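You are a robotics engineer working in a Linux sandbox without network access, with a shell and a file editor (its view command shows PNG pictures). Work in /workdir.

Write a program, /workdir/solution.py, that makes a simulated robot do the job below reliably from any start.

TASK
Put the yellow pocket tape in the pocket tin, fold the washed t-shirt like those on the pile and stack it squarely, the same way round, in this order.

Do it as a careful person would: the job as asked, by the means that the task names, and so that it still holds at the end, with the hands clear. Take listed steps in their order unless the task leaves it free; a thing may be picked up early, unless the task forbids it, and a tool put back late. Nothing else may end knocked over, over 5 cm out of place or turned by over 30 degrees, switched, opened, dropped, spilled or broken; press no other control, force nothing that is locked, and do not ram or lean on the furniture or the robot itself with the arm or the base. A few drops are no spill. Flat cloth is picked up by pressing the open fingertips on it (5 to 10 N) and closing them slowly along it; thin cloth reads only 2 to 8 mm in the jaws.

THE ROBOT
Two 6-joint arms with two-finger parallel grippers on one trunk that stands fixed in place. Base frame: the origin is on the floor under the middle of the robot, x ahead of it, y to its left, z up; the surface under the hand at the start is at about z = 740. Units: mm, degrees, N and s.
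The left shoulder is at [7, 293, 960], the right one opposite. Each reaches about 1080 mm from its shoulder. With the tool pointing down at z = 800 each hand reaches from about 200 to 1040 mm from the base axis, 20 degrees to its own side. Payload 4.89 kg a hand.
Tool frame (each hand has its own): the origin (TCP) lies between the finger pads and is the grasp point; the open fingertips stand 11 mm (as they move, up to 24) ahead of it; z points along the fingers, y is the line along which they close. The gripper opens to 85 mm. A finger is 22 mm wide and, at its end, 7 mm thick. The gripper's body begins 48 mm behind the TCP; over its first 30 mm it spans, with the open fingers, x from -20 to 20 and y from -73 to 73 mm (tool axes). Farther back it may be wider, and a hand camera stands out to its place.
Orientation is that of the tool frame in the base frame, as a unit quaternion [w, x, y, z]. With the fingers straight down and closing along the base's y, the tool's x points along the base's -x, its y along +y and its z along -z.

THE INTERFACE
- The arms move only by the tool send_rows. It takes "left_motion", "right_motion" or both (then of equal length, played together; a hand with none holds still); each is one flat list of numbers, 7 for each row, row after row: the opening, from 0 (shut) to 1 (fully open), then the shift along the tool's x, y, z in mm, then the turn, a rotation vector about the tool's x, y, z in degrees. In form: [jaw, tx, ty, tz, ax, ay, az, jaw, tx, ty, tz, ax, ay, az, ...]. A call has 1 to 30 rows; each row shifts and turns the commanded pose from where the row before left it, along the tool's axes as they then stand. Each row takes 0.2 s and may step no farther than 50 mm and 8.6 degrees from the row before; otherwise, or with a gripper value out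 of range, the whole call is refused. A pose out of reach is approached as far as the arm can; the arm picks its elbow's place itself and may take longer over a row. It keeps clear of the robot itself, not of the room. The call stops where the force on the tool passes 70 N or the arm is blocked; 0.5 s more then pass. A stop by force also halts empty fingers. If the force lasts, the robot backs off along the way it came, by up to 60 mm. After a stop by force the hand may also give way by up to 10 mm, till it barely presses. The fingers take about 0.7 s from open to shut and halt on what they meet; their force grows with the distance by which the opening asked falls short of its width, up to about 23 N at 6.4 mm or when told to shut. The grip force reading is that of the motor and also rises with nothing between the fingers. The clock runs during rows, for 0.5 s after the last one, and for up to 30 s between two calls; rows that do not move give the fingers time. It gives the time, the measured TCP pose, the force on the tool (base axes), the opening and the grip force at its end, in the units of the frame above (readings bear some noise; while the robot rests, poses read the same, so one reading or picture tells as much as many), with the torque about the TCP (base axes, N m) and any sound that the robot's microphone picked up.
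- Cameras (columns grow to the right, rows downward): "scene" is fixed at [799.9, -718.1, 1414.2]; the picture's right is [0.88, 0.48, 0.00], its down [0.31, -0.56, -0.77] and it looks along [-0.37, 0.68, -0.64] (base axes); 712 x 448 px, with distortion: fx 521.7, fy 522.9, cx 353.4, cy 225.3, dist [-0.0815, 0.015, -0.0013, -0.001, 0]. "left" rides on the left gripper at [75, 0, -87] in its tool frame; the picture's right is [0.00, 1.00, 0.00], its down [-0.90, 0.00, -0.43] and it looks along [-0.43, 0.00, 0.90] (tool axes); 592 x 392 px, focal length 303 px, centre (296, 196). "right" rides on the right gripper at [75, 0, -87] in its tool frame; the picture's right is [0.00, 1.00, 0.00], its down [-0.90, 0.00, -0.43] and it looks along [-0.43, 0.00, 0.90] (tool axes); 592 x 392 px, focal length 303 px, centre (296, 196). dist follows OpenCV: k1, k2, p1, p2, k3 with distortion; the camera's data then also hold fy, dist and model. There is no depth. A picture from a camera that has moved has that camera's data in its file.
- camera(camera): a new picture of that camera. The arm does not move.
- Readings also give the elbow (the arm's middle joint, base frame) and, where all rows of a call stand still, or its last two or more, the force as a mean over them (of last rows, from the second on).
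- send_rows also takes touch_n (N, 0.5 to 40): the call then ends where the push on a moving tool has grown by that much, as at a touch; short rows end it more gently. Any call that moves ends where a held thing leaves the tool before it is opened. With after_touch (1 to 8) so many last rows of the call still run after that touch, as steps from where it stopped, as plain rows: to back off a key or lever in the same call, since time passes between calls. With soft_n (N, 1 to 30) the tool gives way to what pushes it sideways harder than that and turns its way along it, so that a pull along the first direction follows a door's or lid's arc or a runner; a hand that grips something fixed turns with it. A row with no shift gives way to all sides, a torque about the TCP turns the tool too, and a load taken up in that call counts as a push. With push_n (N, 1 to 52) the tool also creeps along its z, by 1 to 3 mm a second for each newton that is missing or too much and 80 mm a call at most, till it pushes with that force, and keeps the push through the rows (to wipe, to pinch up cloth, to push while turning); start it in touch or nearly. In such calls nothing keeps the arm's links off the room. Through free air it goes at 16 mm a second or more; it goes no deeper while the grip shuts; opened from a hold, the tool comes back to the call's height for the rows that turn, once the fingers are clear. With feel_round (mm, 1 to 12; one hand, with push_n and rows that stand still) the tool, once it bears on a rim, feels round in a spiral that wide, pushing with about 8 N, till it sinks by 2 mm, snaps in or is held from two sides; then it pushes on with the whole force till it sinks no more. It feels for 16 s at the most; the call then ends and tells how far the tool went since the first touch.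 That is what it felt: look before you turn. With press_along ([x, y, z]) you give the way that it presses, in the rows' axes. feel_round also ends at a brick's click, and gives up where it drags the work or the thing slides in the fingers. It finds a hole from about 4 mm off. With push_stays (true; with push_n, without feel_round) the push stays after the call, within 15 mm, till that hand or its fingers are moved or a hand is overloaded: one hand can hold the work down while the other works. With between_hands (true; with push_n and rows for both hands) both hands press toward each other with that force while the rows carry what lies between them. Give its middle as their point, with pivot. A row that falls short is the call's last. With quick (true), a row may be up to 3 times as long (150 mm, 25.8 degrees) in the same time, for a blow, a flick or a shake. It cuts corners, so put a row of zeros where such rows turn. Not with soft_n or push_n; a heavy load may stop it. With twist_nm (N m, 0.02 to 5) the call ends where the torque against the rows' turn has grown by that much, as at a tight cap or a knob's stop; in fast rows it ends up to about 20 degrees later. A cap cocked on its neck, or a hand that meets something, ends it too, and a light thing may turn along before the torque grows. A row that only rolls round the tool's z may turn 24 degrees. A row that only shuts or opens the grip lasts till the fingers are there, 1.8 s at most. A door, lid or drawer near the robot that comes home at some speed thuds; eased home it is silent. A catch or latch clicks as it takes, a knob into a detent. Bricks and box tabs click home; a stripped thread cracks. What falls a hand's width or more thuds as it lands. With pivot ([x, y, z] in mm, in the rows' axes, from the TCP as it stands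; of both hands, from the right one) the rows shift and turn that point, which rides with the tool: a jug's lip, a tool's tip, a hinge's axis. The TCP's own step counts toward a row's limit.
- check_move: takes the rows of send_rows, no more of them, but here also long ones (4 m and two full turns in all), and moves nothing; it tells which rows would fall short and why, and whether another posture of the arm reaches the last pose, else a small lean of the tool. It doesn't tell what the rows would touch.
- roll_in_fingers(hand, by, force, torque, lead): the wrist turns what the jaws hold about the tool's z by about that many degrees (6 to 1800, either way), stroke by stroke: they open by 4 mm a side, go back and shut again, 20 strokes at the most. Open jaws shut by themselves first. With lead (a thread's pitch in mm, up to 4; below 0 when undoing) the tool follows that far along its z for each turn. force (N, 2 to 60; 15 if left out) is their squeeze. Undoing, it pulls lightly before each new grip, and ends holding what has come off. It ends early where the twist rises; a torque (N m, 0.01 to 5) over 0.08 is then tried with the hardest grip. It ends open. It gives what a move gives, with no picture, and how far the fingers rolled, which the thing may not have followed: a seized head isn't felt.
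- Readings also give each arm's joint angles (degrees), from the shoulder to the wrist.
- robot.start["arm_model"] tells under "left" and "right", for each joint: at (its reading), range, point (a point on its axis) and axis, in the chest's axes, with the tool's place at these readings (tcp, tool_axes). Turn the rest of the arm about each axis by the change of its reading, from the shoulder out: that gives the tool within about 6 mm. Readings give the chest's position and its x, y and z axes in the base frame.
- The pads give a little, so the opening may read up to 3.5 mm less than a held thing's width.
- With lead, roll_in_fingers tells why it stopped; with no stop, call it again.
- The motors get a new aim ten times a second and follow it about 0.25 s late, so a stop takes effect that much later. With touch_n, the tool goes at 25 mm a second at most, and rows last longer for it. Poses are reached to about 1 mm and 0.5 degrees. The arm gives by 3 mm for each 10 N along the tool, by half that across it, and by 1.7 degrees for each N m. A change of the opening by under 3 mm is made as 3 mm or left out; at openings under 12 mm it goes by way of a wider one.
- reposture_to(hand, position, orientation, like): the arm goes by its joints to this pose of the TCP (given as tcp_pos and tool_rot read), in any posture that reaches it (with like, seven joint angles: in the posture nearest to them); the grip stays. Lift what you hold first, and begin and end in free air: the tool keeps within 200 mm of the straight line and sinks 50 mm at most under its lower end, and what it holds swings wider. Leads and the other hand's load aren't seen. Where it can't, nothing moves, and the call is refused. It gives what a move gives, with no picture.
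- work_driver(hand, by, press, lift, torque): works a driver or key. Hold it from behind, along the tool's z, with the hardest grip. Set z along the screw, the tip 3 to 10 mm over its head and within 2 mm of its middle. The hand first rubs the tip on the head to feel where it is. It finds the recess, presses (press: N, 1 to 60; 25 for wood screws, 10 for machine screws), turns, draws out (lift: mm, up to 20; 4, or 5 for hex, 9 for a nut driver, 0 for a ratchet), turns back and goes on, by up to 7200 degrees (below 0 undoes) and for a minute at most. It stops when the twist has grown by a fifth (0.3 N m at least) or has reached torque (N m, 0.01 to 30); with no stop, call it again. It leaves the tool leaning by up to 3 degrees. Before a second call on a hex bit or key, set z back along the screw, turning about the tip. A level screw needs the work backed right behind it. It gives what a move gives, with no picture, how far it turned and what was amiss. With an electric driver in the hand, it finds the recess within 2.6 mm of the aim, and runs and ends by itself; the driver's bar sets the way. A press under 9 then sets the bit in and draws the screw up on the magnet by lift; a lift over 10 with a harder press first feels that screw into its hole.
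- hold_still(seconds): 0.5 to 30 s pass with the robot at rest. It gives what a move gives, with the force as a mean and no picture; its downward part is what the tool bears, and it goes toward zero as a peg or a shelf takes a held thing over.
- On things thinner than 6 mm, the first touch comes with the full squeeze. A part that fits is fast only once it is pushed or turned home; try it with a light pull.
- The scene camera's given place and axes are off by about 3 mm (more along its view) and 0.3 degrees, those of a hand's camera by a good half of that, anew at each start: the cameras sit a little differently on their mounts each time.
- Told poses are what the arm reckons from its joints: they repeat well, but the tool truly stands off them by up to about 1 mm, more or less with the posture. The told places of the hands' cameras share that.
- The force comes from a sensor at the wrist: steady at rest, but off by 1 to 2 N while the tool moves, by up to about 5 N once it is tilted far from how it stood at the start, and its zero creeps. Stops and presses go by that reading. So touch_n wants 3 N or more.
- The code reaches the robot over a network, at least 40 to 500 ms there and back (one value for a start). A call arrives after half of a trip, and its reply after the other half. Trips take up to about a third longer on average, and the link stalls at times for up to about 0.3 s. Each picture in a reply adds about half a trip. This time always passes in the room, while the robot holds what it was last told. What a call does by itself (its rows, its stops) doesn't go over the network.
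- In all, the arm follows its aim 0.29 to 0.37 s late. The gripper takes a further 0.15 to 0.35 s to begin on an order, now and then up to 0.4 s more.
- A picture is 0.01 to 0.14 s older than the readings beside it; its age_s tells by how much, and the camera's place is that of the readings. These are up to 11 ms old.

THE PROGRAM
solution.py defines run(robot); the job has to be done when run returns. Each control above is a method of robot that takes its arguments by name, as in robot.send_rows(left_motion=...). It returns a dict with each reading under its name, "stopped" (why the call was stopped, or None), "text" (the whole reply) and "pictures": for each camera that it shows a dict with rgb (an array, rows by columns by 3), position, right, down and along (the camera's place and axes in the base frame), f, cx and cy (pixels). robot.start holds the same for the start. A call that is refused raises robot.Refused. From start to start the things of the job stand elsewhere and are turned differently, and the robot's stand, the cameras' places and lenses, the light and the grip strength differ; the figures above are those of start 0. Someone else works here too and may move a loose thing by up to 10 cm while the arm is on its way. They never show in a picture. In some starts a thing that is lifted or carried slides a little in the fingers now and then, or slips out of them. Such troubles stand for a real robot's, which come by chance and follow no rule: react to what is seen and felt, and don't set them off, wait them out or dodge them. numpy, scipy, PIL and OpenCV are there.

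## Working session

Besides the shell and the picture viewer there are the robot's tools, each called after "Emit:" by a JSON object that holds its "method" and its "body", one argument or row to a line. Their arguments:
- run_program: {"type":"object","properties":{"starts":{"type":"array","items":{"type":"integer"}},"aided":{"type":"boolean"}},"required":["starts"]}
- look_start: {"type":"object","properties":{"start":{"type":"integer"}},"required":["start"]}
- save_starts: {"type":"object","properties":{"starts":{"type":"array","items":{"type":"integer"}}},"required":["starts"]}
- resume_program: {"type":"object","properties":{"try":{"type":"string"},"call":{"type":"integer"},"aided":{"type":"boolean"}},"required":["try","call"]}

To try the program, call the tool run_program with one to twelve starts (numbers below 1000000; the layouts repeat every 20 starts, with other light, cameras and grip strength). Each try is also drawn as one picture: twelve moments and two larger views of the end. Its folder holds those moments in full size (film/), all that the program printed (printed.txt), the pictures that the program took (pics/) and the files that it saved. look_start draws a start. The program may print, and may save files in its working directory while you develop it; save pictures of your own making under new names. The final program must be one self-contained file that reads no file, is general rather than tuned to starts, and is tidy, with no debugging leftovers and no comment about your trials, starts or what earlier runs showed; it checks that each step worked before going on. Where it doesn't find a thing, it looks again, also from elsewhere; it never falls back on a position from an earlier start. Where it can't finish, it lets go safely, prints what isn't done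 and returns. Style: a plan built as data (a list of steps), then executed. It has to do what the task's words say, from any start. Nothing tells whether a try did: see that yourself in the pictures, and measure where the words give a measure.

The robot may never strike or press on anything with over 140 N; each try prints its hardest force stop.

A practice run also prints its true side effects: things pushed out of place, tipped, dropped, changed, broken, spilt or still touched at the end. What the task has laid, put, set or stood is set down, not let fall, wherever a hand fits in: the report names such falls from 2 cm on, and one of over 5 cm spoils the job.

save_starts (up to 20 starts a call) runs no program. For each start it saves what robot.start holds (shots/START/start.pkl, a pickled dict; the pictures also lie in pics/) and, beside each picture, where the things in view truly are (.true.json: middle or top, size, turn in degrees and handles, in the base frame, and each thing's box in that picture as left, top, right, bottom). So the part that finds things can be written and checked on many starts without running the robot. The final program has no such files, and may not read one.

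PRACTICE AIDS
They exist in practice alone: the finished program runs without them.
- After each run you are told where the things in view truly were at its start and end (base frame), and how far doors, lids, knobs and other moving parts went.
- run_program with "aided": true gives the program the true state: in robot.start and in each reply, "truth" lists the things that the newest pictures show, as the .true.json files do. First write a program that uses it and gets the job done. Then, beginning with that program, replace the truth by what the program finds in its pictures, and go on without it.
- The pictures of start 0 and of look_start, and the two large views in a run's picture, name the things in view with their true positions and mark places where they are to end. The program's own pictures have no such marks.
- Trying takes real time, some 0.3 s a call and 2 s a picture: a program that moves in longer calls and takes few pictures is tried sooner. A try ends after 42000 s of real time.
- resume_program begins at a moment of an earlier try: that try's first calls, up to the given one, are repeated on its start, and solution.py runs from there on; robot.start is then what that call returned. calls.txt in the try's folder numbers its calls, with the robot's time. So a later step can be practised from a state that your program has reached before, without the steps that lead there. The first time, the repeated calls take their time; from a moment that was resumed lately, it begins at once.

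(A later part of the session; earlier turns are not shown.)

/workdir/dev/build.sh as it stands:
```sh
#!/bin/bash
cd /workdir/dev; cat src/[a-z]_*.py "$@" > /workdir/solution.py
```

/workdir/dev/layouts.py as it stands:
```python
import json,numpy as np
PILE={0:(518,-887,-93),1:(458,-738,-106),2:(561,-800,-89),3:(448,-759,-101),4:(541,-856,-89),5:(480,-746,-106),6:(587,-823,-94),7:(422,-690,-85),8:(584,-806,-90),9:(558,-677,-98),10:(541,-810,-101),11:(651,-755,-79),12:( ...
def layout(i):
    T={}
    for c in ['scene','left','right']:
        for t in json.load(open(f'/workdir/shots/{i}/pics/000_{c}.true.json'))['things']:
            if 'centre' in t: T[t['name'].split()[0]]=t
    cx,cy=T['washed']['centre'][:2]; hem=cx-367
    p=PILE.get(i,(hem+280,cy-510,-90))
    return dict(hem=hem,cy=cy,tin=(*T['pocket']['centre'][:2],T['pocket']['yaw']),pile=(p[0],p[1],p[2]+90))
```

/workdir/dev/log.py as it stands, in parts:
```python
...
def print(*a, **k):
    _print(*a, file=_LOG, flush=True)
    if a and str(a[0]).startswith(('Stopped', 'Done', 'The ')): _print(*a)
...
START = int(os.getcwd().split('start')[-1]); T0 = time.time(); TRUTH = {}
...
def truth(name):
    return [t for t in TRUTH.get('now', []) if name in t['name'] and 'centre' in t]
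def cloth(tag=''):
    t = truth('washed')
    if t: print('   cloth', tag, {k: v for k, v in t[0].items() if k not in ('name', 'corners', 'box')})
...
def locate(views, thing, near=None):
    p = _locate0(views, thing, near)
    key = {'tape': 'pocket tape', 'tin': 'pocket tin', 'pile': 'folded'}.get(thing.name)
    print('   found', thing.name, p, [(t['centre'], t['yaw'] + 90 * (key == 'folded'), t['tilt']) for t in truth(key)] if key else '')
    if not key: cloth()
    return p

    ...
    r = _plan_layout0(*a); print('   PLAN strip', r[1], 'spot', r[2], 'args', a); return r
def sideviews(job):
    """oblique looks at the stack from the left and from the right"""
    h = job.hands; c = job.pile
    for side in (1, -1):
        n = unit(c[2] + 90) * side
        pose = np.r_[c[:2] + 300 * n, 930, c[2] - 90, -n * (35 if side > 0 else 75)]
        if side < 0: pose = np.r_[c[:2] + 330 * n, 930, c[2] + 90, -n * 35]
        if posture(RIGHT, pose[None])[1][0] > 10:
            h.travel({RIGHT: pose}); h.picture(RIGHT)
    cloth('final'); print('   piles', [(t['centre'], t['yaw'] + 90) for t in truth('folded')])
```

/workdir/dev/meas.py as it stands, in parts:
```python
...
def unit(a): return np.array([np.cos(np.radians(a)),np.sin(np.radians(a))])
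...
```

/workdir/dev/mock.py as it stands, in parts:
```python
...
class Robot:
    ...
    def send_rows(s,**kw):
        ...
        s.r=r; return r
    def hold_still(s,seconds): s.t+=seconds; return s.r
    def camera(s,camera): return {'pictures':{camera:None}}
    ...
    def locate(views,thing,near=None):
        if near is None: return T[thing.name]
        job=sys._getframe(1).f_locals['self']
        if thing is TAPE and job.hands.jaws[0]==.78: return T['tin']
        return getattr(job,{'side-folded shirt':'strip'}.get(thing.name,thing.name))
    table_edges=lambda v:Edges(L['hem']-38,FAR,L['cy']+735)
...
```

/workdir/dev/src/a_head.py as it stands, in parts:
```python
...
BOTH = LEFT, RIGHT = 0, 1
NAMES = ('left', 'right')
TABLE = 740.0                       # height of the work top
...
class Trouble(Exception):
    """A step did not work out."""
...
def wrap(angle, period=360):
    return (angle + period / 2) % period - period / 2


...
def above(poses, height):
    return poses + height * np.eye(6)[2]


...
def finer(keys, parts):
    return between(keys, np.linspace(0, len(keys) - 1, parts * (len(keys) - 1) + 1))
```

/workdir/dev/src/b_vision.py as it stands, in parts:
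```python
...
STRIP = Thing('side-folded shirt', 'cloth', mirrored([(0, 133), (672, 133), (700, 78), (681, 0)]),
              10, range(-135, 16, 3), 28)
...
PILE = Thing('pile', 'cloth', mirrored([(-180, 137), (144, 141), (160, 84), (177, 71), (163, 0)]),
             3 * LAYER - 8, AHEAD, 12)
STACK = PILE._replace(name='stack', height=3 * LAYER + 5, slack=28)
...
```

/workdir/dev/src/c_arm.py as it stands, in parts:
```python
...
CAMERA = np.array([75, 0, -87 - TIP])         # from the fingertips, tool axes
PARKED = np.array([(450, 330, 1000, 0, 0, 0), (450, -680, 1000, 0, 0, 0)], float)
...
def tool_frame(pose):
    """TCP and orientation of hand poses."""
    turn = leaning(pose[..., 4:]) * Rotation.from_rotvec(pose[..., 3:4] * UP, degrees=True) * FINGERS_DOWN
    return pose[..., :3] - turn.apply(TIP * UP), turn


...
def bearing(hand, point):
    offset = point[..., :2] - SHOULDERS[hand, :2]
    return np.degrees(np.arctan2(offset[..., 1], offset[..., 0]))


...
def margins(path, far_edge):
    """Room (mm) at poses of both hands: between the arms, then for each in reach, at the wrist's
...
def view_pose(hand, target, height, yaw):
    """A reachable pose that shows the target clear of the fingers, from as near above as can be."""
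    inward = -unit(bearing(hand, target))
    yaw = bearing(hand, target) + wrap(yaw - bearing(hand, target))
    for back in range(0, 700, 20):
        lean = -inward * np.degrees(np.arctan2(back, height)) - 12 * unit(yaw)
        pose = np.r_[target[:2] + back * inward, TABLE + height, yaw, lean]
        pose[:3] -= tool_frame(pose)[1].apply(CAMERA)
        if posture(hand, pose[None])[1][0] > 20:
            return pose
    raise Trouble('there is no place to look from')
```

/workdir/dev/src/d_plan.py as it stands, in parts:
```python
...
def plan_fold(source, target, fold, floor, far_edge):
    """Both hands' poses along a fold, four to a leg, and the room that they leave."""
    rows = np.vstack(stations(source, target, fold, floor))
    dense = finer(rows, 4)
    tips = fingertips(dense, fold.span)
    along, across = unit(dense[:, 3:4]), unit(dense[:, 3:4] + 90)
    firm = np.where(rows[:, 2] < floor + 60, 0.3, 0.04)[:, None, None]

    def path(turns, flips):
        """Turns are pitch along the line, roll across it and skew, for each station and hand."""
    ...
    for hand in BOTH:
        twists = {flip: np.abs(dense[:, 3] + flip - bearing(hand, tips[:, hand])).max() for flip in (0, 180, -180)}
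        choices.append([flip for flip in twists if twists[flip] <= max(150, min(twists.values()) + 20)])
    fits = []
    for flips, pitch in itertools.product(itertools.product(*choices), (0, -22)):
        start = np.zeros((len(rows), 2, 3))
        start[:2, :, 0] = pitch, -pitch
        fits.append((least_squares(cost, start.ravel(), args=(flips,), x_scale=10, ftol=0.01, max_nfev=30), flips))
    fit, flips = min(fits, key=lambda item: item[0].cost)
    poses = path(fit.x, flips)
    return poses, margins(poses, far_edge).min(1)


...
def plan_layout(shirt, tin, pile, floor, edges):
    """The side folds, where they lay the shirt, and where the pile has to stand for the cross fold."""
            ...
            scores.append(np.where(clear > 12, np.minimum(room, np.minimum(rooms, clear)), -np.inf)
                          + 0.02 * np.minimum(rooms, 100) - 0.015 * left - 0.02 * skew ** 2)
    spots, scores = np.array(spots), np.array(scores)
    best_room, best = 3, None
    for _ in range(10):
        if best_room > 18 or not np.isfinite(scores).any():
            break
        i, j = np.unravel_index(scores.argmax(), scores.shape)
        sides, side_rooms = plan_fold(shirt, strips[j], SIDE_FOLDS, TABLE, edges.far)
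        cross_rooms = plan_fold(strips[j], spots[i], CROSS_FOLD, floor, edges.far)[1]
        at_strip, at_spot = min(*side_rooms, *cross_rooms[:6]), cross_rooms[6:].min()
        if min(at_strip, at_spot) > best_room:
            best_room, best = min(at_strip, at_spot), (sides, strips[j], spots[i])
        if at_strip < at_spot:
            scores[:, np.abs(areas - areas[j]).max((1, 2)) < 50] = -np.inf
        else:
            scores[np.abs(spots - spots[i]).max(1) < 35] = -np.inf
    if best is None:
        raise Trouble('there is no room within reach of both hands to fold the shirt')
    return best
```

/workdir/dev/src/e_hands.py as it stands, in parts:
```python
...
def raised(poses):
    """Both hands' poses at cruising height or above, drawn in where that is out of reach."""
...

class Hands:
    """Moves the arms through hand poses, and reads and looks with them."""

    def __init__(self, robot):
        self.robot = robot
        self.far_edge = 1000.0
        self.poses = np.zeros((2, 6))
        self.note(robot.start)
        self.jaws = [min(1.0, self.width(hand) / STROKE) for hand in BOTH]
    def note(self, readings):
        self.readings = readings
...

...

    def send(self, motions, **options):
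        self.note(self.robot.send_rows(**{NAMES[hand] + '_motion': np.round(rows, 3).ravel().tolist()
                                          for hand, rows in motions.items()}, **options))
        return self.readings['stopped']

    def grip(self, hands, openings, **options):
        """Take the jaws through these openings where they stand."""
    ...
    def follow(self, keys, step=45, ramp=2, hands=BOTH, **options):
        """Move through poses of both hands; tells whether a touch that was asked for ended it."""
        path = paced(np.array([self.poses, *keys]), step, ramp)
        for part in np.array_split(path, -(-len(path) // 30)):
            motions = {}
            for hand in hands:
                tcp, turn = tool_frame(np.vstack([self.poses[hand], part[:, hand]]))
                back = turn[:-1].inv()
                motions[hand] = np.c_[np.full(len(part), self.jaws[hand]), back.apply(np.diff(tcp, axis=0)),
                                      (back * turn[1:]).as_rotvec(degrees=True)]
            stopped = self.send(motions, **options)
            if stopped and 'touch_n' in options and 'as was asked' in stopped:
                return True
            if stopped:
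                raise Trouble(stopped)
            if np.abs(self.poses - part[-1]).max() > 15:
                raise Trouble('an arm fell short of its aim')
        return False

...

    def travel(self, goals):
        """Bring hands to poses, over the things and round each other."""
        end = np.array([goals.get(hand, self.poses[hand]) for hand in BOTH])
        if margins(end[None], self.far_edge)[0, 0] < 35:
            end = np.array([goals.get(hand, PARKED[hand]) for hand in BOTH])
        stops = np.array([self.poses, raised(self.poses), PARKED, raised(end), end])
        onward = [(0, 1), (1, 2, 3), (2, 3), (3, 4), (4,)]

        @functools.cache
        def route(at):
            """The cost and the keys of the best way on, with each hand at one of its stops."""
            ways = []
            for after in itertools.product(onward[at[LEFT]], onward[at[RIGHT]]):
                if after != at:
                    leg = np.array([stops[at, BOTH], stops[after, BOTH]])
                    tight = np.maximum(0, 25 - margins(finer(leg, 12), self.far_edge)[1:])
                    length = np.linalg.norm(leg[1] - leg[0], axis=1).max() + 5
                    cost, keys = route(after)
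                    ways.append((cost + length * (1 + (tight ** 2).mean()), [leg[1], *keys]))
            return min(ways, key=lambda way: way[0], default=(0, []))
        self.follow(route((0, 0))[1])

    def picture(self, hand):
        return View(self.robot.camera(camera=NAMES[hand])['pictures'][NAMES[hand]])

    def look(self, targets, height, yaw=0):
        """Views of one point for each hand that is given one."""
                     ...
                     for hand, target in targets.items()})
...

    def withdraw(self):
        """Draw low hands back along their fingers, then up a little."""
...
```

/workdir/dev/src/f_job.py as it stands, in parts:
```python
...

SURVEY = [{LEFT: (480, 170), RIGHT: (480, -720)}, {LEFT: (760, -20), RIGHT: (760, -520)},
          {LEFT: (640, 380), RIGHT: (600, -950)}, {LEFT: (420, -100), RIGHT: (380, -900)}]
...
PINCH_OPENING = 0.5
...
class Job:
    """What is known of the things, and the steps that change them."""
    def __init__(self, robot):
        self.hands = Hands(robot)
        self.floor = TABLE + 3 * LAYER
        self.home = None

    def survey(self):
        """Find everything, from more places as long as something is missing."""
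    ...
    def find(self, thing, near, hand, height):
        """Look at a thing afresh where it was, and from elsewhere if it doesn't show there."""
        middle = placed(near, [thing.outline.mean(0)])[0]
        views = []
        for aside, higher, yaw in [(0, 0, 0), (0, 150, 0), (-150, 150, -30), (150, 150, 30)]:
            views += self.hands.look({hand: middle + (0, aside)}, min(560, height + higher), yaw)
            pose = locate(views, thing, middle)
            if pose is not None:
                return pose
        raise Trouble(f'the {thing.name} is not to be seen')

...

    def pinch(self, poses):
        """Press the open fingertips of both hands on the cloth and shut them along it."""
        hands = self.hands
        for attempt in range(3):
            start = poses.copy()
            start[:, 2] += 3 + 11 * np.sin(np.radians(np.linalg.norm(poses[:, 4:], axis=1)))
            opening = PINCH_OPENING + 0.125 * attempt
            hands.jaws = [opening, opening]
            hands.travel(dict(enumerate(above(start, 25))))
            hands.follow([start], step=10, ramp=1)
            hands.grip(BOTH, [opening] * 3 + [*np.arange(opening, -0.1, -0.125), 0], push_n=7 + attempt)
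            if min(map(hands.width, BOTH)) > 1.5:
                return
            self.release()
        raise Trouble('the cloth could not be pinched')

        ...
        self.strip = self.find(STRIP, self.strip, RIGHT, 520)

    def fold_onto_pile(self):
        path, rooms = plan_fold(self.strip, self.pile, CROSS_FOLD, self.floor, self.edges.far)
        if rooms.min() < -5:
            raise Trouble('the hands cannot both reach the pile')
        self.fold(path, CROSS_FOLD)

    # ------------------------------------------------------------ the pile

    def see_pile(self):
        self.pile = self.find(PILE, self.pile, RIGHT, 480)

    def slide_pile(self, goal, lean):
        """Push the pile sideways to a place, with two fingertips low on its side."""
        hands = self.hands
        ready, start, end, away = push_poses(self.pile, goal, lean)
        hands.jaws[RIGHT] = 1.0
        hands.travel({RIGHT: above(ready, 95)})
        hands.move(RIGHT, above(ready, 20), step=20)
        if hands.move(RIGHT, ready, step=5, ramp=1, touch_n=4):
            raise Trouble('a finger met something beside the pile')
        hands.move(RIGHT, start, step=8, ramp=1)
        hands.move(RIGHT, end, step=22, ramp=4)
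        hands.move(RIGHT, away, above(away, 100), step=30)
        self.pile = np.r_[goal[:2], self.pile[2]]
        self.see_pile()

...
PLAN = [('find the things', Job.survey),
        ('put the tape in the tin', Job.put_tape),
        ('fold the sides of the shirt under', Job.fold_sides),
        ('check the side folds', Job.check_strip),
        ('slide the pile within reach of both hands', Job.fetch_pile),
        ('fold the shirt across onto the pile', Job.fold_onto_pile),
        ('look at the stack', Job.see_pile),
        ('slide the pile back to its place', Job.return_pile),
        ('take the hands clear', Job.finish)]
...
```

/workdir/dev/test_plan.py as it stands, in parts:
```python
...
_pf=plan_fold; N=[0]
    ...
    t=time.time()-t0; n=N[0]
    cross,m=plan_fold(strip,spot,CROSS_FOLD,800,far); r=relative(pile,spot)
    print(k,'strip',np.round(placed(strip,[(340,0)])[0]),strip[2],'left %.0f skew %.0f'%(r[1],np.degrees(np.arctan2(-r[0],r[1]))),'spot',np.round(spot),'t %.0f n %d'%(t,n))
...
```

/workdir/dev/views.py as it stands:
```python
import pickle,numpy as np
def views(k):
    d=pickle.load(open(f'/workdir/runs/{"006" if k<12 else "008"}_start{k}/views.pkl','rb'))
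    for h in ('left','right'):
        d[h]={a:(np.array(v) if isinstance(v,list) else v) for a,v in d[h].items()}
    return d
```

```bash
cd /workdir/dev; python - <<'EOF'
def sub(f,a,b):
    s=open(f).read(); assert s.count(a)==1,(f,a,s.count(a)); open(f,'w').write(s.replace(a,b))
sub('src/c_arm.py',"wrap(yaw - bearing(hand, target))","wrap(yaw - bearing(hand, target), 180)")
e='src/e_hands.py'
sub(e,'''    def send(self, motions, **options):
        self.note(self.robot.send_rows(**{NAMES[hand] + '_motion': np.round(rows, 3).ravel().tolist()
                                          for hand, rows in motions.items()}, **options))
        return self.readings['stopped']
''','''    def rows(self, path, hands):
        """The rows that take these hands from where they are along a path."""
        motions = {}
        for hand in hands:
            tcp, turn = tool_frame(np.vstack([self.poses[hand], path[:, hand]]))
            back = turn[:-1].inv()
            motions[hand] = np.c_[np.full(len(path), self.jaws[hand]), back.apply(np.diff(tcp, axis=0)),
                                  (back * turn[1:]).as_rotvec(degrees=True)]
        return motions

    def send(self, motions, **options):
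        self.note(self.robot.send_rows(**arguments(motions), **options))
        return self.readings['stopped']

    def can_follow(self, path):
        return 'fall short' not in self.robot.check_move(**arguments(self.rows(path, BOTH)))['text']
''')
sub(e,'''            motions = {}
            for hand in hands:
                tcp, turn = tool_frame(np.vstack([self.poses[hand], part[:, hand]]))
                back = turn[:-1].inv()
                motions[hand] = np.c_[np.full(len(part), self.jaws[hand]), back.apply(np.diff(tcp, axis=0)),
                                      (back * turn[1:]).as_rotvec(degrees=True)]
            stopped = self.send(motions, **options)
''','''            stopped = self.send(self.rows(part, hands), **options)
''')
sub(e,'''class Hands:''','''def arguments(motions):
    return {NAMES[hand] + '_motion': np.round(rows, 3).ravel().tolist() for hand, rows in motions.items()}


class Hands:''')
s=open(e).read(); i=s.index('    def travel'); j=s.index('    def picture')
s=s[:i]+'''    def route(self, end, room):
        """Keys to poses of both hands, over the things and round each other."""
        stops = np.array([self.poses, raised(self.poses), PARKED, raised(end), end])
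        onward = [(0, 1), (1, 2, 3), (2, 3), (3, 4), (4,)]

        @functools.cache
        def way_on(at):
            """The cost and the keys of the best way on, with each hand at one of its stops."""
            ways = []
            for after in itertools.product(onward[at[LEFT]], onward[at[RIGHT]]):
                if after != at:
                    leg = np.array([stops[at, BOTH], stops[after, BOTH]])
                    tight = np.maximum(0, room - margins(finer(leg, 12), self.far_edge)[1:])
                    length = np.linalg.norm(leg[1] - leg[0], axis=1).max() + 5
                    cost, keys = way_on(after)
                    ways.append((cost + length * (1 + (tight ** 2).mean()), [leg[1], *keys]))
            return min(ways, key=lambda way: way[0], default=(0, []))
        return way_on((0, 0))[1]

    def travel(self, goals):
        """Bring hands to poses; a hand that would be in the way is parked."""
        end = np.array([goals.get(hand, self.poses[hand]) for hand in BOTH])
        if margins(end[None], self.far_edge)[0, 0] < 35:
            end = np.array([goals.get(hand, PARKED[hand]) for hand in BOTH])
        try:
            self.follow(self.route(end, 25))
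        except Trouble:
            self.follow(self.route(PARKED, 50))
            self.follow(self.route(end, 50))

'''+s[j:]
open(e,'w').write(s)

d='src/d_plan.py'
sub(d,'''    """Both hands' poses along a fold, four to a leg, and the room that they leave."""''','''    """Ways to make a fold, the best one first: both hands' poses, four to a leg."""''')
sub(d,'''    fit, flips = min(fits, key=lambda item: item[0].cost)
    poses = path(fit.x, flips)
    return poses, margins(poses, far_edge).min(1)
''','''    return [path(fit.x, flips) for fit, flips in sorted(fits, key=lambda item: item[0].cost)]
''')
sub(d,'''        sides, side_rooms = plan_fold(shirt, strips[j], SIDE_FOLDS, TABLE, edges.far)
        cross_rooms = plan_fold(strips[j], spots[i], CROSS_FOLD, floor, edges.far)[1]
        at_strip, at_spot = min(*side_rooms, *cross_rooms[:6]), cross_rooms[6:].min()
''','''        sides = plan_fold(shirt, strips[j], SIDE_FOLDS, TABLE, edges.far)
        cross = plan_fold(strips[j], spots[i], CROSS_FOLD, floor, edges.far)
        at_strip = margins(np.r_[sides[0], cross[0][:6]], edges.far).min()
        at_spot = margins(cross[0][6:], edges.far).min()
''')
f='src/f_job.py'
sub(f,"{LEFT: (480, 170), RIGHT: (480, -720)}","{LEFT: (400, 170), RIGHT: (420, -720)}")
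sub(f,"min(560, height + higher), yaw)","min(560, height + higher), near[2] + yaw)")
sub(f,"[(0, 0, 0), (0, 150, 0), (-150, 150, -30), (150, 150, 30)]","[(0, 0, 90), (0, 150, 60), (-150, 150, 0), (150, 150, 120)]")
s=open(f).read(); i=s.index('    def pinch'); j=s.index('    # ------------------------------------------------------------ the pile')
s=s[:i]+'''    def pinch(self, paths):
        """Press the open fingertips on the cloth and shut them along it, for a path that can be followed."""
        hands = self.hands
        attempts = 0
        for path in paths:
            start = path[0].copy()
            start[:, 2] += 3 + 11 * np.sin(np.radians(np.linalg.norm(start[:, 4:], axis=1)))
            hands.jaws = [PINCH_OPENING] * 2
            hands.travel(dict(enumerate(above(start, 25))))
            if hands.can_follow(path):
                break
        else:
            raise Trouble('the hands cannot both follow the fold')
        for attempt in range(3):
            opening = PINCH_OPENING + 0.125 * attempt
            hands.jaws = [opening] * 2
            hands.follow([above(start, 25), start], step=10, ramp=1)
            hands.grip(BOTH, [opening] * 3 + [*np.arange(opening, -0.1, -0.125), 0], push_n=7 + attempt)
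            if min(map(hands.width, BOTH)) > 1.5:
                return path
            self.release()
        raise Trouble('the cloth could not be pinched')

    def release(self):
        self.hands.grip(BOTH, [0.4])
        self.hands.withdraw()

    def fold(self, paths, fold):
        path = self.pinch(paths)
        first = 0
        for last, step, rest in fold.moves:
            self.hands.follow(path[4 * first + 1:4 * last + 1], step=step, ramp=5)
            if min(map(self.hands.width, BOTH)) < 1:
                raise Trouble('the cloth slipped out of a hand')
            if rest:
                self.hands.note(self.hands.robot.hold_still(seconds=rest))
            first = last
        self.release()

    def fold_sides(self):
        paths, self.strip, self.spot = plan_layout(self.shirt, self.tin, self.pile, self.floor, self.edges)
        self.fold(paths, SIDE_FOLDS)

    def check_strip(self):
        self.strip = self.find(STRIP, self.strip, RIGHT, 520)

    def fold_onto_pile(self):
        self.fold(plan_fold(self.strip, self.pile, CROSS_FOLD, self.floor, self.edges.far), CROSS_FOLD)
        self.look_of_pile = STACK

'''+s[j:]
s=s.replace("        attempts = 0\n","")
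s=s.replace("self.find(PILE, self.pile, RIGHT, 480)","self.find(self.look_of_pile, self.pile, RIGHT, 540)")
s=s.replace("        self.home = None\n","        self.home = None\n        self.look_of_pile = PILE\n")
s=s.replace("        ('look at the stack', Job.see_pile),\n","")
open(f,'w').write(s)
sub('test_plan.py',"cross,m=plan_fold(strip,spot,CROSS_FOLD,800,far);","cross=plan_fold(strip,spot,CROSS_FOLD,800,far)[0]; sides=sides[0];")
sub('mock.py',"    def hold_still","    def check_move(s,**kw): return {'text':'ok'}\n    def hold_still")
sub('mock.py',"{'side-folded shirt':'strip'}","{'side-folded shirt':'strip','stack':'pile'}")
sub('log.py',"'pile': 'folded'}","'pile': 'folded', 'stack': 'folded'}")
s=open('log.py').read(); i=s.index('def sideviews')
s=s[:i]+'''_can0 = Hands.can_follow
def _can(self, path):
    t = self.robot.check_move(**arguments(self.rows(path, BOTH)))['text']
    print('   CHECK', margins(path, self.far_edge).min(0), t[:400].replace('\\n', ' '))
    return 'fall short' not in t
Hands.can_follow = _can
def sideviews(job, top=True):
    """a look from above and oblique looks at the stack from the left, the right and the ends"""
    h = job.hands; c = job.pile
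    if top: h.look({RIGHT: c[:2]}, 540, c[2] + 90)
    print('   STACKPOSE', c.tolist())
    for ang, dist in ((90, 330), (-90, 330), (0, 380)):
        n = unit(c[2] + ang); best = None
        for hand in (RIGHT, LEFT):
            for lean in (20, 30, 10):
                yaw = bearing(hand, c[:2] + dist * n) + wrap(c[2] + ang - bearing(hand, c[:2] + dist * n))
                pose = np.r_[c[:2] + dist * n, 990, yaw, -n * (lean + 60)]
                pose = np.r_[c[:2] + dist * n, 1000, yaw + (180 if yaw < 0 else -180), -n * lean]
                pose[:3] -= tool_frame(pose)[1].apply(CAMERA)
                P = PARKED.copy(); P[hand] = pose
                if best is None and margins(P[None], h.far_edge).min() > 10: best = hand, pose
        if best:
            try: h.travel({best[0]: best[1]}); h.picture(best[0])
            except Trouble as e: print('   view failed', e)
    cloth('final'); print('   piles', [(t['centre'], t['yaw'] + 90) for t in truth('folded')])
'''
open('log.py','w').write(s)
EOF
cat > x2.py <<'EOF'
DEV_PICS = 1
def side_folds(t, r, left_taper=0, right_taper=0):
    dL, dR = 150 - t, 148 - r
    tl = -np.degrees(left_taper / 605); tw = -2.2 + np.degrees((2 * right_taper + left_taper) / 605)
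    return SIDE_FOLDS._replace(lift=[(332, t, 2, tl, 0), (340, -50, 530 - dL, -45, 0)],
        lay=[(332, 48 + 2 * dR, 530 - dL, tw, 0), (332, -204 + dR, 272 - dL - dR, tw, 0), (332, -144 + dR, 265 - dL - dR, tw, 0), (332, 111 - dL, 16, tl, 0), (332, 136 - dL, 10, tl, 0)])
def cross_fold(span, roll, end=25):
    return CROSS_FOLD._replace(span=span, lay=[(185, 0, 395, -90, roll), (-155, 0, end + 15, -90, roll), (-178, 0, end, -90, roll)])
SIDE_FOLDS, CROSS_FOLD = {
    1: (side_folds(133, 133), cross_fold(200, 20)),
    2: (side_folds(133, 133, 10, 10), cross_fold(200, 20)),
    6: (side_folds(124, 124), cross_fold(190, 20)),
    16: (side_folds(133, 133), cross_fold(200, 0)),
    14: (side_folds(128, 128, 10, 10), cross_fold(170, 10)),
    4: (side_folds(133, 133), cross_fold(220, 10, 35))}[START]
PLAN.insert(-2, ('views', sideviews))
PLAN.insert(-1, ('views', lambda job: sideviews(job, False)))
EOF
./build.sh log.py x2.py; export OMP_NUM_THREADS=1 OPENBLAS_NUM_THREADS=1; (timeout 560 python mock.py 1 2 6 > o0.txt 2>&1 &  timeout 560 python mock.py 16 14 4 > o1.txt 2>&1; wait); cat o0.txt o1.txt
```

```text
layout 1
   call 32 travel look [ 361.   55.  213.   67.  251.  685.  172. -368.  379.  237.  406.]
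Stopped: an arm fell short of its aim
Not done: slide the pile within reach of both hands; fold the shirt across onto the pile; slide the pile back to its place; take the hands clear
  time 101 calls 32 cpu 8
layout 2
   call 13 travel look [ 339.  261. -267.  474.  221.  357.   23.  465.  241.  254.  704.]
   call 14 travel look [ 366.  230. -584.  547.  200.  349.   23.  365.  241.  224.  367.]
   call 15 travel look [ 336.  236. -801.  472.  202.  352.   23.  370.  241.  228.  378.]
   call 16 travel look [ 336.  268. -801.  472.  242.  361.   23.  465.  241.  254.  704.]
   call 17 travel pinch [  22.  286. -787.  482.  216.   47.   18.  468.  125.  250.  659.]
   call 18 pinch fold [  23.  285. -391.  773.  220.   28.   27.  481.  125.  251.  657.]
   call 19 pinch fold [  25.  285. -391.  773.  220.   28.   28.  481.  125.  252.  657.]
   call 20 fold fold_sides [  27.  111. -568.  644.  217.   32.   25.  435.  125.  250.  657.]
   call 21 fold fold_sides [ 104.   25. -852.  167.  250.  521.   24.  239.  150.  250.  777.]
   call 22 fold fold_sides [ 319.   29. -863.  170.  243.  463.   28.  237.  153.  251.  486.]
   call 23 fold fold_sides [ 328.   64. -865.  109.  251.  511.   25.  237.   66.  251.  537.]
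   call 24 release fold [ 367.   64. -865.  109.  251.  690.   25.  244.   66.  253.  733.]
   call 25 withdraw release [ 367.   58. -868.  109.  251.  689.   26.  244.   68.  252.  729.]
   call 26 travel look [ 368.   49. -868.  110.  250.  692.   20.  244.   73.  250.  686.]
   call 27 travel look [ 364.   49. -868.  110.  250.  692.   35.  401.  265.  250.  609.]
   call 28 travel slide_pile [ 431.   50. -868.  110.  250.  692.   45.  402.  405.  250.  547.]
   call 29 move slide_pile [ 446.   58. -868.  110.  251.  692.  148.  418.  444.  253.  539.]
   call 30 move slide_pile [ 446.   58. -868.  110.  251.  692.  157.  418.  444.  255.  537.]
   call 31 move slide_pile [ 443.   58. -868.  110.  251.  692.  163.  415.  444.  256.  522.]
   call 32 move slide_pile [ 394.   58. -868.  110.  251.  692.  181.  352.  446.  156.  262.]
   call 33 move slide_pile [ 397.   58. -868.  110.  251.  692.  194.  355.  536.  159.  262.]
   call 34 travel look [ 364.   49. -868.  110.  250.  692.  218.  240.  481.  179.  283.]
   call 35 travel pinch [   24.    15. -1053.    91.   250.   692.   121.   256.   335.   250.   456.]
   call 36 pinch fold [   24.    25. -1053.    91.   251.   691.   133.   443.   335.   259.   453.]
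   call 37 pinch fold [   24.    26. -1053.    91.   252.   691.   133.   443.   335.   260.   453.]
   call 38 fold fold_onto_pile [   19.    25. -1055.    92.   251.   691.    26.   443.   329.   250.   454.]
   call 39 fold fold_onto_pile [   42.    22. -1049.   130.   250.   567.    30.   182.   330.   250.   612.]
   call 40 fold fold_onto_pile [  22.   27. -705.  424.  252.   99.   50.  157.  381.   43.  109.]
   call 41 release fold [  22.  187. -653.  705.  256.   99.   50.  171.  713.   43.  109.]
   call 42 withdraw release [  17.  177. -654.  703.  254.  106.   58.  174.  704.   50.  117.]
   call 43 travel slide_pile [  21.  186. -651.  587.  198.  151.   97.  196.  594.   83.  157.]
   call 44 travel slide_pile [ 289.  230. -584.  587.  200.  349.  188.  -87.  568.  153.  231.]
   call 45 travel slide_pile [ 289.  230. -584.  587.  200.  349.  201. -413.  587.  162.  289.]
   call 46 travel slide_pile [ 289.  230. -584.  587.  200.  349.  188. -877.  588.  153.  222.]
   call 47 move slide_pile [ 299.  230. -584.  587.  200.  349.  185. -877.  594.  152.  205.]
   call 48 move slide_pile [ 302.  230. -584.  587.  200.  349.  182. -877.  594.  150.  204.]
   call 49 move slide_pile [ 307.  230. -584.  587.  200.  349.  169. -874.  594.  141.  204.]
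   call 50 move slide_pile [ 316.  230. -584.  587.  200.  349.  149. -865.  502.  126.  206.]
   call 51 move slide_pile [ 392.  230. -584.  587.  200.  349.  231. -728.  502.  185.  301.]
   call 52 travel look [ 392.  230. -584.  587.  200.  349.   35. -728.  402.  197.  322.]
   call 53 travel finish [ 395.  230. -584.  587.  200.  349.   48. -668.  410.  224.  367.]
Done.
  time 180 calls 53 cpu 45
layout 6
   call 13 travel look [ 278.  262. -286.  497.  218.  350.   23.  465.  241.  254.  704.]
   call 14 travel look [ 366.  230. -584.  556.  200.  348.   23.  365.  241.  224.  367.]
   call 15 travel look [ 274.  234. -834.  499.  202.  352.   23.  370.  241.  228.  377.]
   call 16 travel look [ 274.  268. -834.  499.  242.  343.   23.  465.  241.  254.  704.]
   call 17 travel pinch [  22.  286. -820.  505.  220.   47.   18.  468.  125.  250.  659.]
   call 18 pinch fold [  23.  285. -391.  773.  220.   28.   27.  481.  125.  251.  657.]
   call 19 pinch fold [  25.  285. -391.  773.  220.   28.   28.  481.  125.  252.  657.]
   call 20 fold fold_sides [  27.  111. -568.  644.  217.   32.   25.  435.  125.  250.  657.]
   call 21 fold fold_sides [ 104.   25. -852.  167.  250.  521.   24.  239.  150.  250.  777.]
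   call 22 fold fold_sides [ 319.   29. -863.  170.  243.  463.   28.  237.  153.  251.  486.]
   call 23 fold fold_sides [ 328.   64. -865.  109.  251.  511.   25.  237.   66.  251.  537.]
   call 24 release fold [ 367.   64. -865.  109.  251.  690.   25.  244.   66.  253.  733.]
   call 25 withdraw release [ 367.   58. -868.  109.  251.  689.   26.  244.   68.  252.  729.]
   call 26 travel look [ 368.   49. -868.  110.  250.  692.   20.  244.   73.  250.  686.]
   call 27 travel look [ 364.   49. -868.  110.  250.  692.   31.  389.  265.  250.  613.]
   call 28 travel slide_pile [ 433.   50. -868.  110.  250.  692.   39.  390.  398.  250.  583.]
   call 29 move slide_pile [ 444.   58. -868.  110.  251.  692.  109.  401.  415.  252.  576.]
   call 30 move slide_pile [ 444.   58. -868.  110.  251.  692.  118.  401.  415.  254.  576.]
   call 31 move slide_pile [ 441.   58. -868.  110.  251.  692.  124.  398.  414.  255.  560.]
   call 32 move slide_pile [ 403.   58. -868.  110.  251.  692.  140.  350.  415.  181.  283.]
   call 33 move slide_pile [ 406.   58. -868.  110.  251.  692.  231.  353.  520.  184.  285.]
   call 34 travel look [ 389.   50. -868.  110.  250.  692.  201.  329.  472.  200.  305.]
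   call 35 travel pinch [ 200.   49. -868.  110.  250.  692.  121.  332.  335.  249.  472.]
   call 36 travel pinch [   24.    15. -1052.    91.   250.   694.   122.   441.   335.   256.   456.]
   call 37 pinch fold [   24.    24. -1052.    91.   251.   691.   133.   441.   335.   259.   453.]
   call 38 pinch fold [   24.    25. -1052.    91.   252.   691.   133.   441.   335.   260.   453.]
   call 39 fold fold_onto_pile [   17.    28. -1056.    92.   252.   689.    30.   442.   282.   250.   454.]
   call 40 fold fold_onto_pile [   25.    25. -1049.   155.   252.   569.    29.   175.   283.   251.   614.]
   call 41 fold fold_onto_pile [  21.   27. -715.  414.  253.  113.   38.  138.  379.   32.  107.]
   call 42 release fold [  21.  135. -665.  687.  254.  113.   38.  149.  727.   32.  107.]
   call 43 withdraw release [  13.  125. -666.  685.  252.  120.   45.  151.  721.   38.  115.]
   call 44 travel slide_pile [  15.  135. -662.  587.  199.  162.   83.  172.  584.   73.  155.]
   call 45 move slide_pile [ 308.  230. -584.  587.  200.  349.  172.  209.  584.  142.  215.]
   call 46 move slide_pile [ 322.  230. -584.  587.  200.  349.  169.  209.  584.  140.  215.]
   call 47 move slide_pile [ 330.  230. -584.  587.  200.  349.  157.  212.  584.  131.  213.]
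   call 48 move slide_pile [ 339.  230. -584.  587.  200.  349.  153.  221.  480.  129.  214.]
   call 49 move slide_pile [ 392.  230. -584.  587.  200.  349.  264.  338.  478.  205.  328.]
   call 50 travel look [ 392.  230. -584.  587.  200.  349.   31.  338.  397.  214.  347.]
   call 51 travel finish [ 395.  230. -584.  587.  200.  349.   43.  365.  404.  224.  367.]
Done.
  time 165 calls 51 cpu 25
layout 16
   call 23 travel look [337.  22. 178.  89. 251. 765.  12. 176. 175. 250. 661.]
   call 32 travel look [ 364.   29.  178.   89.  252.  765.  157. -432.  451.  235.  401.]
Stopped: an arm fell short of its aim
Not done: slide the pile within reach of both hands; fold the shirt across onto the pile; slide the pile back to its place; take the hands clear
  time 106 calls 32 cpu 10
layout 14
   call 40 travel slide_pile [  6.  55. 447. 637. 200. 170. 129. 102. 602. 110. 176.]
   call 41 travel slide_pile [308. 230. 496. 637. 200. 349. 202. -76. 590. 162. 269.]
   call 42 travel slide_pile [ 311.  230.  496.  637.  200.  349.  221. -413.  623.  174.  303.]
   call 43 travel slide_pile [ 308.  230.  496.  637.  200.  349.  202. -831.  602.  162.  262.]
   call 44 move slide_pile [ 319.  230.  496.  637.  200.  349.  182. -831.  602.  150.  247.]
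   call 45 move slide_pile [ 343.  230.  496.  637.  200.  349.  179. -831.  602.  148.  246.]
   call 46 move slide_pile [ 353.  230.  496.  637.  200.  349.  172. -828.  601.  144.  246.]
   call 47 move slide_pile [ 358.  230.  496.  637.  200.  349.  160. -819.  580.  135.  248.]
   call 48 move slide_pile [ 394.  230.  496.  637.  200.  349.  196. -716.  580.  162.  271.]
   call 49 travel look [ 394.  230.  496.  637.  200.  349.   46. -716.  479.  177.  293.]
   call 50 travel finish [ 395.  230.  496.  637.  200.  349.   59. -656.  486.  224.  367.]
Done.
  time 156 calls 50 cpu 15
layout 4
   call 40 travel slide_pile [ 10.  80. 438. 637. 200. 167.  69. 116. 620.  59. 154.]
   call 41 travel slide_pile [303. 230. 496. 637. 200. 349. 190. -68. 602. 154. 253.]
   call 42 travel slide_pile [ 307.  230.  496.  637.  200.  349.  213. -413.  629.  170.  297.]
   call 43 travel slide_pile [ 303.  230.  496.  637.  200.  349.  184. -837.  620.  150.  244.]
   call 44 move slide_pile [ 317.  230.  496.  637.  200.  349.  163. -837.  620.  136.  229.]
   call 45 move slide_pile [ 343.  230.  496.  637.  200.  349.  160. -837.  620.  134.  228.]
   call 46 move slide_pile [ 353.  230.  496.  637.  200.  349.  152. -834.  620.  128.  228.]
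   call 47 move slide_pile [ 358.  230.  496.  637.  200.  349.  148. -824.  563.  125.  229.]
   call 48 move slide_pile [ 405.  230.  496.  637.  200.  349.  241. -709.  563.  192.  304.]
   call 49 travel look [ 405.  230.  496.  637.  200.  349.   37. -709.  486.  203.  325.]
   call 50 travel finish [ 395.  230.  496.  637.  200.  349.   51. -655.  492.  224.  367.]
Done.
  time 153 calls 50 cpu 78
```

```bash
cd /workdir/dev; python - <<'EOF'
def sub(f,a,b):
    s=open(f).read(); assert s.count(a)==1,(f,a,s.count(a)); open(f,'w').write(s.replace(a,b))
sub('src/e_hands.py','''            stopped = self.send(self.rows(part, hands), **options)
''','''            halfway = part[len(part) // 2, :, 3]
            stopped = self.send(self.rows(part, hands), **options)
            self.poses[:, 3] = halfway + wrap(self.poses[:, 3] - halfway)
''')
EOF
./build.sh log.py x2.py; export OMP_NUM_THREADS=1 OPENBLAS_NUM_THREADS=1; (timeout 560 python mock.py 1 2 6 > o0.txt 2>&1 &  timeout 560 python mock.py 16 14 4 > o1.txt 2>&1; wait); cat o0.txt o1.txt
```

```text
layout 1
   call 42 move slide_pile [  9. 263. 122. 654. 259. 155. 298. 155. 441. 220. 310.]
   call 43 move slide_pile [ -4. 263. 122. 654. 259. 155. 296. 155. 441. 219. 310.]
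   call 44 move slide_pile [-16. 263. 122. 654. 259. 155. 279. 157. 443. 211. 303.]
   call 45 move slide_pile [-25. 263. 122. 654. 259. 155. 181. 163. 449. 150. 253.]
Done.
  time 151 calls 48 cpu 12
layout 2
Done.
  time 153 calls 47 cpu 48
layout 6
Done.
  time 151 calls 48 cpu 26
layout 16
   call 23 travel look [337.  22. 178.  89. 251. 765.  12. 176. 175. 250. 661.]
Done.
  time 152 calls 47 cpu 13
layout 14
   call 40 travel slide_pile [  6.  55. 447. 637. 200. 170. 129. 102. 602. 110. 176.]
Done.
  time 143 calls 47 cpu 15
layout 4
   call 40 travel slide_pile [ 10.  80. 438. 637. 200. 167.  69. 116. 620.  59. 154.]
Done.
  time 140 calls 47 cpu 68
```

```bash
cd /workdir/dev; sed -i 's/hands.travel({RIGHT: above(ready, 95)})/hands.travel({LEFT: PARKED[LEFT], RIGHT: above(ready, 95)})/' src/f_job.py; ./build.sh log.py x2.py; python -c "
import ast;ast.parse(open('/workdir/solution.py').read())"; python mock.py 1
```

```text
layout 1
Done.
  time 148 calls 47 cpu 10
```

Emit:
{"method": "run_program", "body": {
  "starts": [1,2,4,6,14,16],
  "aided": true
}}

```text
start 1: the program ran to its end; ended at 222 s after 80 calls; force stops 0; side effects: none; picture: runs/013_start1/film.png
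truly, at the start (base frame, mm): yellow pocket tape middle [288.0, 157.0, 753.0], turned -133.0 degrees; pocket tin top [535.0, 206.0, 743.0], turned -91.0 degrees; washed orange crew t-shirt middle [605.0, -190.0, 742.0], its own corners (two of the hem, then the upper outer ends) [[238.0, 59.0, 742.0], [238.0, -439.0, 742.0], [787.0, -552.0, 741.0], [787.0, 172.0, 741.0]], the middle of its top edge [918.0, -190.0, 742.0], 100% lying open; pocket tin middle [535.0, 206.0, 754.0], turned -1.0 degrees
truly, at the end (base frame, mm): yellow pocket tape middle [537.0, 208.0, 757.0], turned 179.0 degrees; pocket tin top [535.0, 206.0, 743.0], turned -91.0 degrees; washed orange crew t-shirt middle [424.0, -718.0, 815.0], its own corners (two of the hem, then the upper outer ends) [[559.0, -659.0, 800.0], [508.0, -832.0, 803.0], [503.0, -757.0, 802.0], [523.0, -724.0, 803.0]], the middle of its top edge [601.0, -767.0, 800.0], 30% lying open; folded orange crew t-shirt middle [451.0, -726.0, 789.0], turned -106.0 degrees; folded orange crew t-shirt middle [457.0, -732.0, 769.0], turned -105.0 degrees; folded orange crew t-shirt middle [461.0, -732.0, 749.0], turned -106.0 degrees; pocket tin middle [535.0, 206.0, 754.0], turned -1.0 degrees
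Done.

start 2: the program ran to its end; ended at 239 s after 83 calls; force stops 0; side effects: none; picture: runs/013_start2/film.png
truly, at the start (base frame, mm): yellow pocket tape middle [413.0, 112.0, 753.0], turned -76.0 degrees; pocket tin top [571.0, 213.0, 743.0], turned -98.0 degrees; washed orange crew t-shirt middle [655.0, -240.0, 742.0], its own corners (two of the hem, then the upper outer ends) [[288.0, 9.0, 742.0], [288.0, -489.0, 742.0], [837.0, -602.0, 741.0], [837.0, 122.0, 741.0]], the middle of its top edge [968.0, -240.0, 742.0], 100% lying open; pocket tin middle [571.0, 213.0, 754.0], turned -8.0 degrees
truly, at the end (base frame, mm): yellow pocket tape middle [570.0, 211.0, 757.0], turned -8.0 degrees; pocket tin top [571.0, 213.0, 743.0], turned -98.0 degrees; washed orange crew t-shirt middle [528.0, -810.0, 812.0], its own corners (two of the hem, then the upper outer ends) [[632.0, -697.0, 800.0], [649.0, -944.0, 782.0], [628.0, -845.0, 803.0], [636.0, -796.0, 801.0]], the middle of its top edge [708.0, -803.0, 800.0], 31% lying open; folded orange crew t-shirt middle [559.0, -793.0, 789.0], turned -89.0 degrees; folded orange crew t-shirt middle [573.0, -797.0, 749.0], turned -90.0 degrees; pocket tin middle [571.0, 213.0, 754.0], turned -8.0 degrees
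Done.

start 4: the program ran to its end; ended at 229 s after 83 calls; force stops 0; side effects: none; picture: runs/013_start4/film.png
truly, at the start (base frame, mm): yellow pocket tape middle [400.0, 119.0, 753.0], turned 66.0 degrees; pocket tin top [659.0, 160.0, 743.0], turned -73.0 degrees; washed orange crew t-shirt middle [705.0, -290.0, 742.0], its own corners (two of the hem, then the upper outer ends) [[338.0, -41.0, 742.0], [338.0, -539.0, 742.0], [888.0, -652.0, 741.0], [887.0, 72.0, 741.0]], the middle of its top edge [1019.0, -290.0, 742.0], 100% lying open; pocket tin middle [659.0, 160.0, 754.0], turned 17.0 degrees
truly, at the end (base frame, mm): yellow pocket tape middle [659.0, 164.0, 757.0], turned 18.0 degrees; pocket tin top [659.0, 160.0, 743.0], turned -73.0 degrees; washed orange crew t-shirt middle [519.0, -857.0, 808.0], its own corners (two of the hem, then the upper outer ends) [[585.0, -712.0, 798.0], [557.0, -994.0, 778.0], [645.0, -947.0, 800.0], [647.0, -762.0, 800.0]], the middle of its top edge [702.0, -852.0, 800.0], 35% lying open; folded orange crew t-shirt middle [534.0, -854.0, 789.0], turned -91.0 degrees; folded orange crew t-shirt middle [543.0, -852.0, 769.0], turned -89.0 degrees; folded orange crew t-shirt middle [550.0, -855.0, 749.0], turned -91.0 degrees; pocket tin middle [659.0, 160.0, 754.0], turned 17.0 degrees
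Done.

start 6: the program ran to its end; ended at 217 s after 80 calls; force stops 0; side effects: none; picture: runs/013_start6/film.png
truly, at the start (base frame, mm): yellow pocket tape middle [337.0, 211.0, 753.0], turned 11.0 degrees; pocket tin top [566.0, 151.0, 743.0], turned -115.0 degrees; washed orange crew t-shirt middle [655.0, -240.0, 742.0], its own corners (two of the hem, then the upper outer ends) [[288.0, 9.0, 742.0], [288.0, -489.0, 742.0], [837.0, -602.0, 741.0], [837.0, 122.0, 741.0]], the middle of its top edge [968.0, -240.0, 742.0], 100% lying open; pocket tin middle [566.0, 151.0, 754.0], turned -25.0 degrees
truly, at the end (base frame, mm): yellow pocket tape middle [565.0, 151.0, 757.0], turned 65.0 degrees; pocket tin top [566.0, 151.0, 743.0], turned -115.0 degrees; washed orange crew t-shirt middle [547.0, -823.0, 813.0], its own corners (two of the hem, then the upper outer ends) [[679.0, -749.0, 807.0], [633.0, -981.0, 769.0], [674.0, -854.0, 800.0], [655.0, -860.0, 819.0]], the middle of its top edge [720.0, -825.0, 801.0], 30% lying open; folded orange crew t-shirt middle [571.0, -814.0, 789.0], turned -96.0 degrees; folded orange crew t-shirt middle [580.0, -822.0, 769.0], turned -95.0 degrees; folded orange crew t-shirt middle [585.0, -822.0, 749.0], turned -96.0 degrees; pocket tin middle [566.0, 151.0, 754.0], turned -25.0 degrees
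Done.

start 14: the program ran to its end; ended at 230 s after 87 calls; force stops 0; side effects: none; picture: runs/013_start14/film.png
truly, at the start (base frame, mm): yellow pocket tape middle [480.0, 58.0, 753.0], turned -176.0 degrees; pocket tin top [663.0, 204.0, 743.0], turned -120.0 degrees; washed orange crew t-shirt middle [705.0, -240.0, 742.0], its own corners (two of the hem, then the upper outer ends) [[338.0, 9.0, 742.0], [338.0, -489.0, 742.0], [888.0, -602.0, 741.0], [887.0, 122.0, 741.0]], the middle of its top edge [1019.0, -240.0, 742.0], 100% lying open; pocket tin middle [663.0, 204.0, 754.0], turned -30.0 degrees
truly, at the end (base frame, mm): yellow pocket tape middle [661.0, 202.0, 757.0], turned -120.0 degrees; pocket tin top [663.0, 204.0, 743.0], turned -120.0 degrees; washed orange crew t-shirt middle [495.0, -779.0, 813.0], its own corners (two of the hem, then the upper outer ends) [[600.0, -665.0, 812.0], [611.0, -824.0, 803.0], [588.0, -737.0, 800.0], [611.0, -790.0, 809.0]], the middle of its top edge [678.0, -762.0, 800.0], 30% lying open; folded orange crew t-shirt middle [518.0, -777.0, 789.0], turned -84.0 degrees; pocket tin middle [663.0, 204.0, 754.0], turned -30.0 degrees
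Done.

start 16: the program ran to its end; ended at 218 s after 81 calls; force stops 0; side effects: none; picture: runs/013_start16/film.png
truly, at the start (base frame, mm): yellow pocket tape middle [402.0, 119.0, 753.0], turned -151.0 degrees; pocket tin top [558.0, 258.0, 743.0], turned -96.0 degrees; washed orange crew t-shirt middle [705.0, -190.0, 742.0], its own corners (two of the hem, then the upper outer ends) [[338.0, 59.0, 742.0], [338.0, -439.0, 742.0], [887.0, -552.0, 741.0], [887.0, 172.0, 741.0]], the middle of its top edge [1018.0, -190.0, 742.0], 100% lying open; pocket tin middle [558.0, 258.0, 754.0], turned -6.0 degrees
truly, at the end (base frame, mm): yellow pocket tape middle [560.0, 254.0, 757.0], turned -96.0 degrees; pocket tin top [558.0, 258.0, 743.0], turned -96.0 degrees; washed orange crew t-shirt middle [504.0, -683.0, 812.0], its own corners (two of the hem, then the upper outer ends) [[570.0, -554.0, 757.0], [609.0, -802.0, 802.0], [599.0, -713.0, 803.0], [635.0, -612.0, 800.0]], the middle of its top edge [672.0, -713.0, 800.0], 31% lying open; folded orange crew t-shirt middle [525.0, -696.0, 789.0], turned -97.0 degrees; folded orange crew t-shirt middle [538.0, -697.0, 769.0], turned -94.0 degrees; folded orange crew t-shirt middle [542.0, -699.0, 749.0], turned -96.0 degrees; pocket tin middle [558.0, 258.0, 754.0], turned -6.0 degrees
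Done.
```

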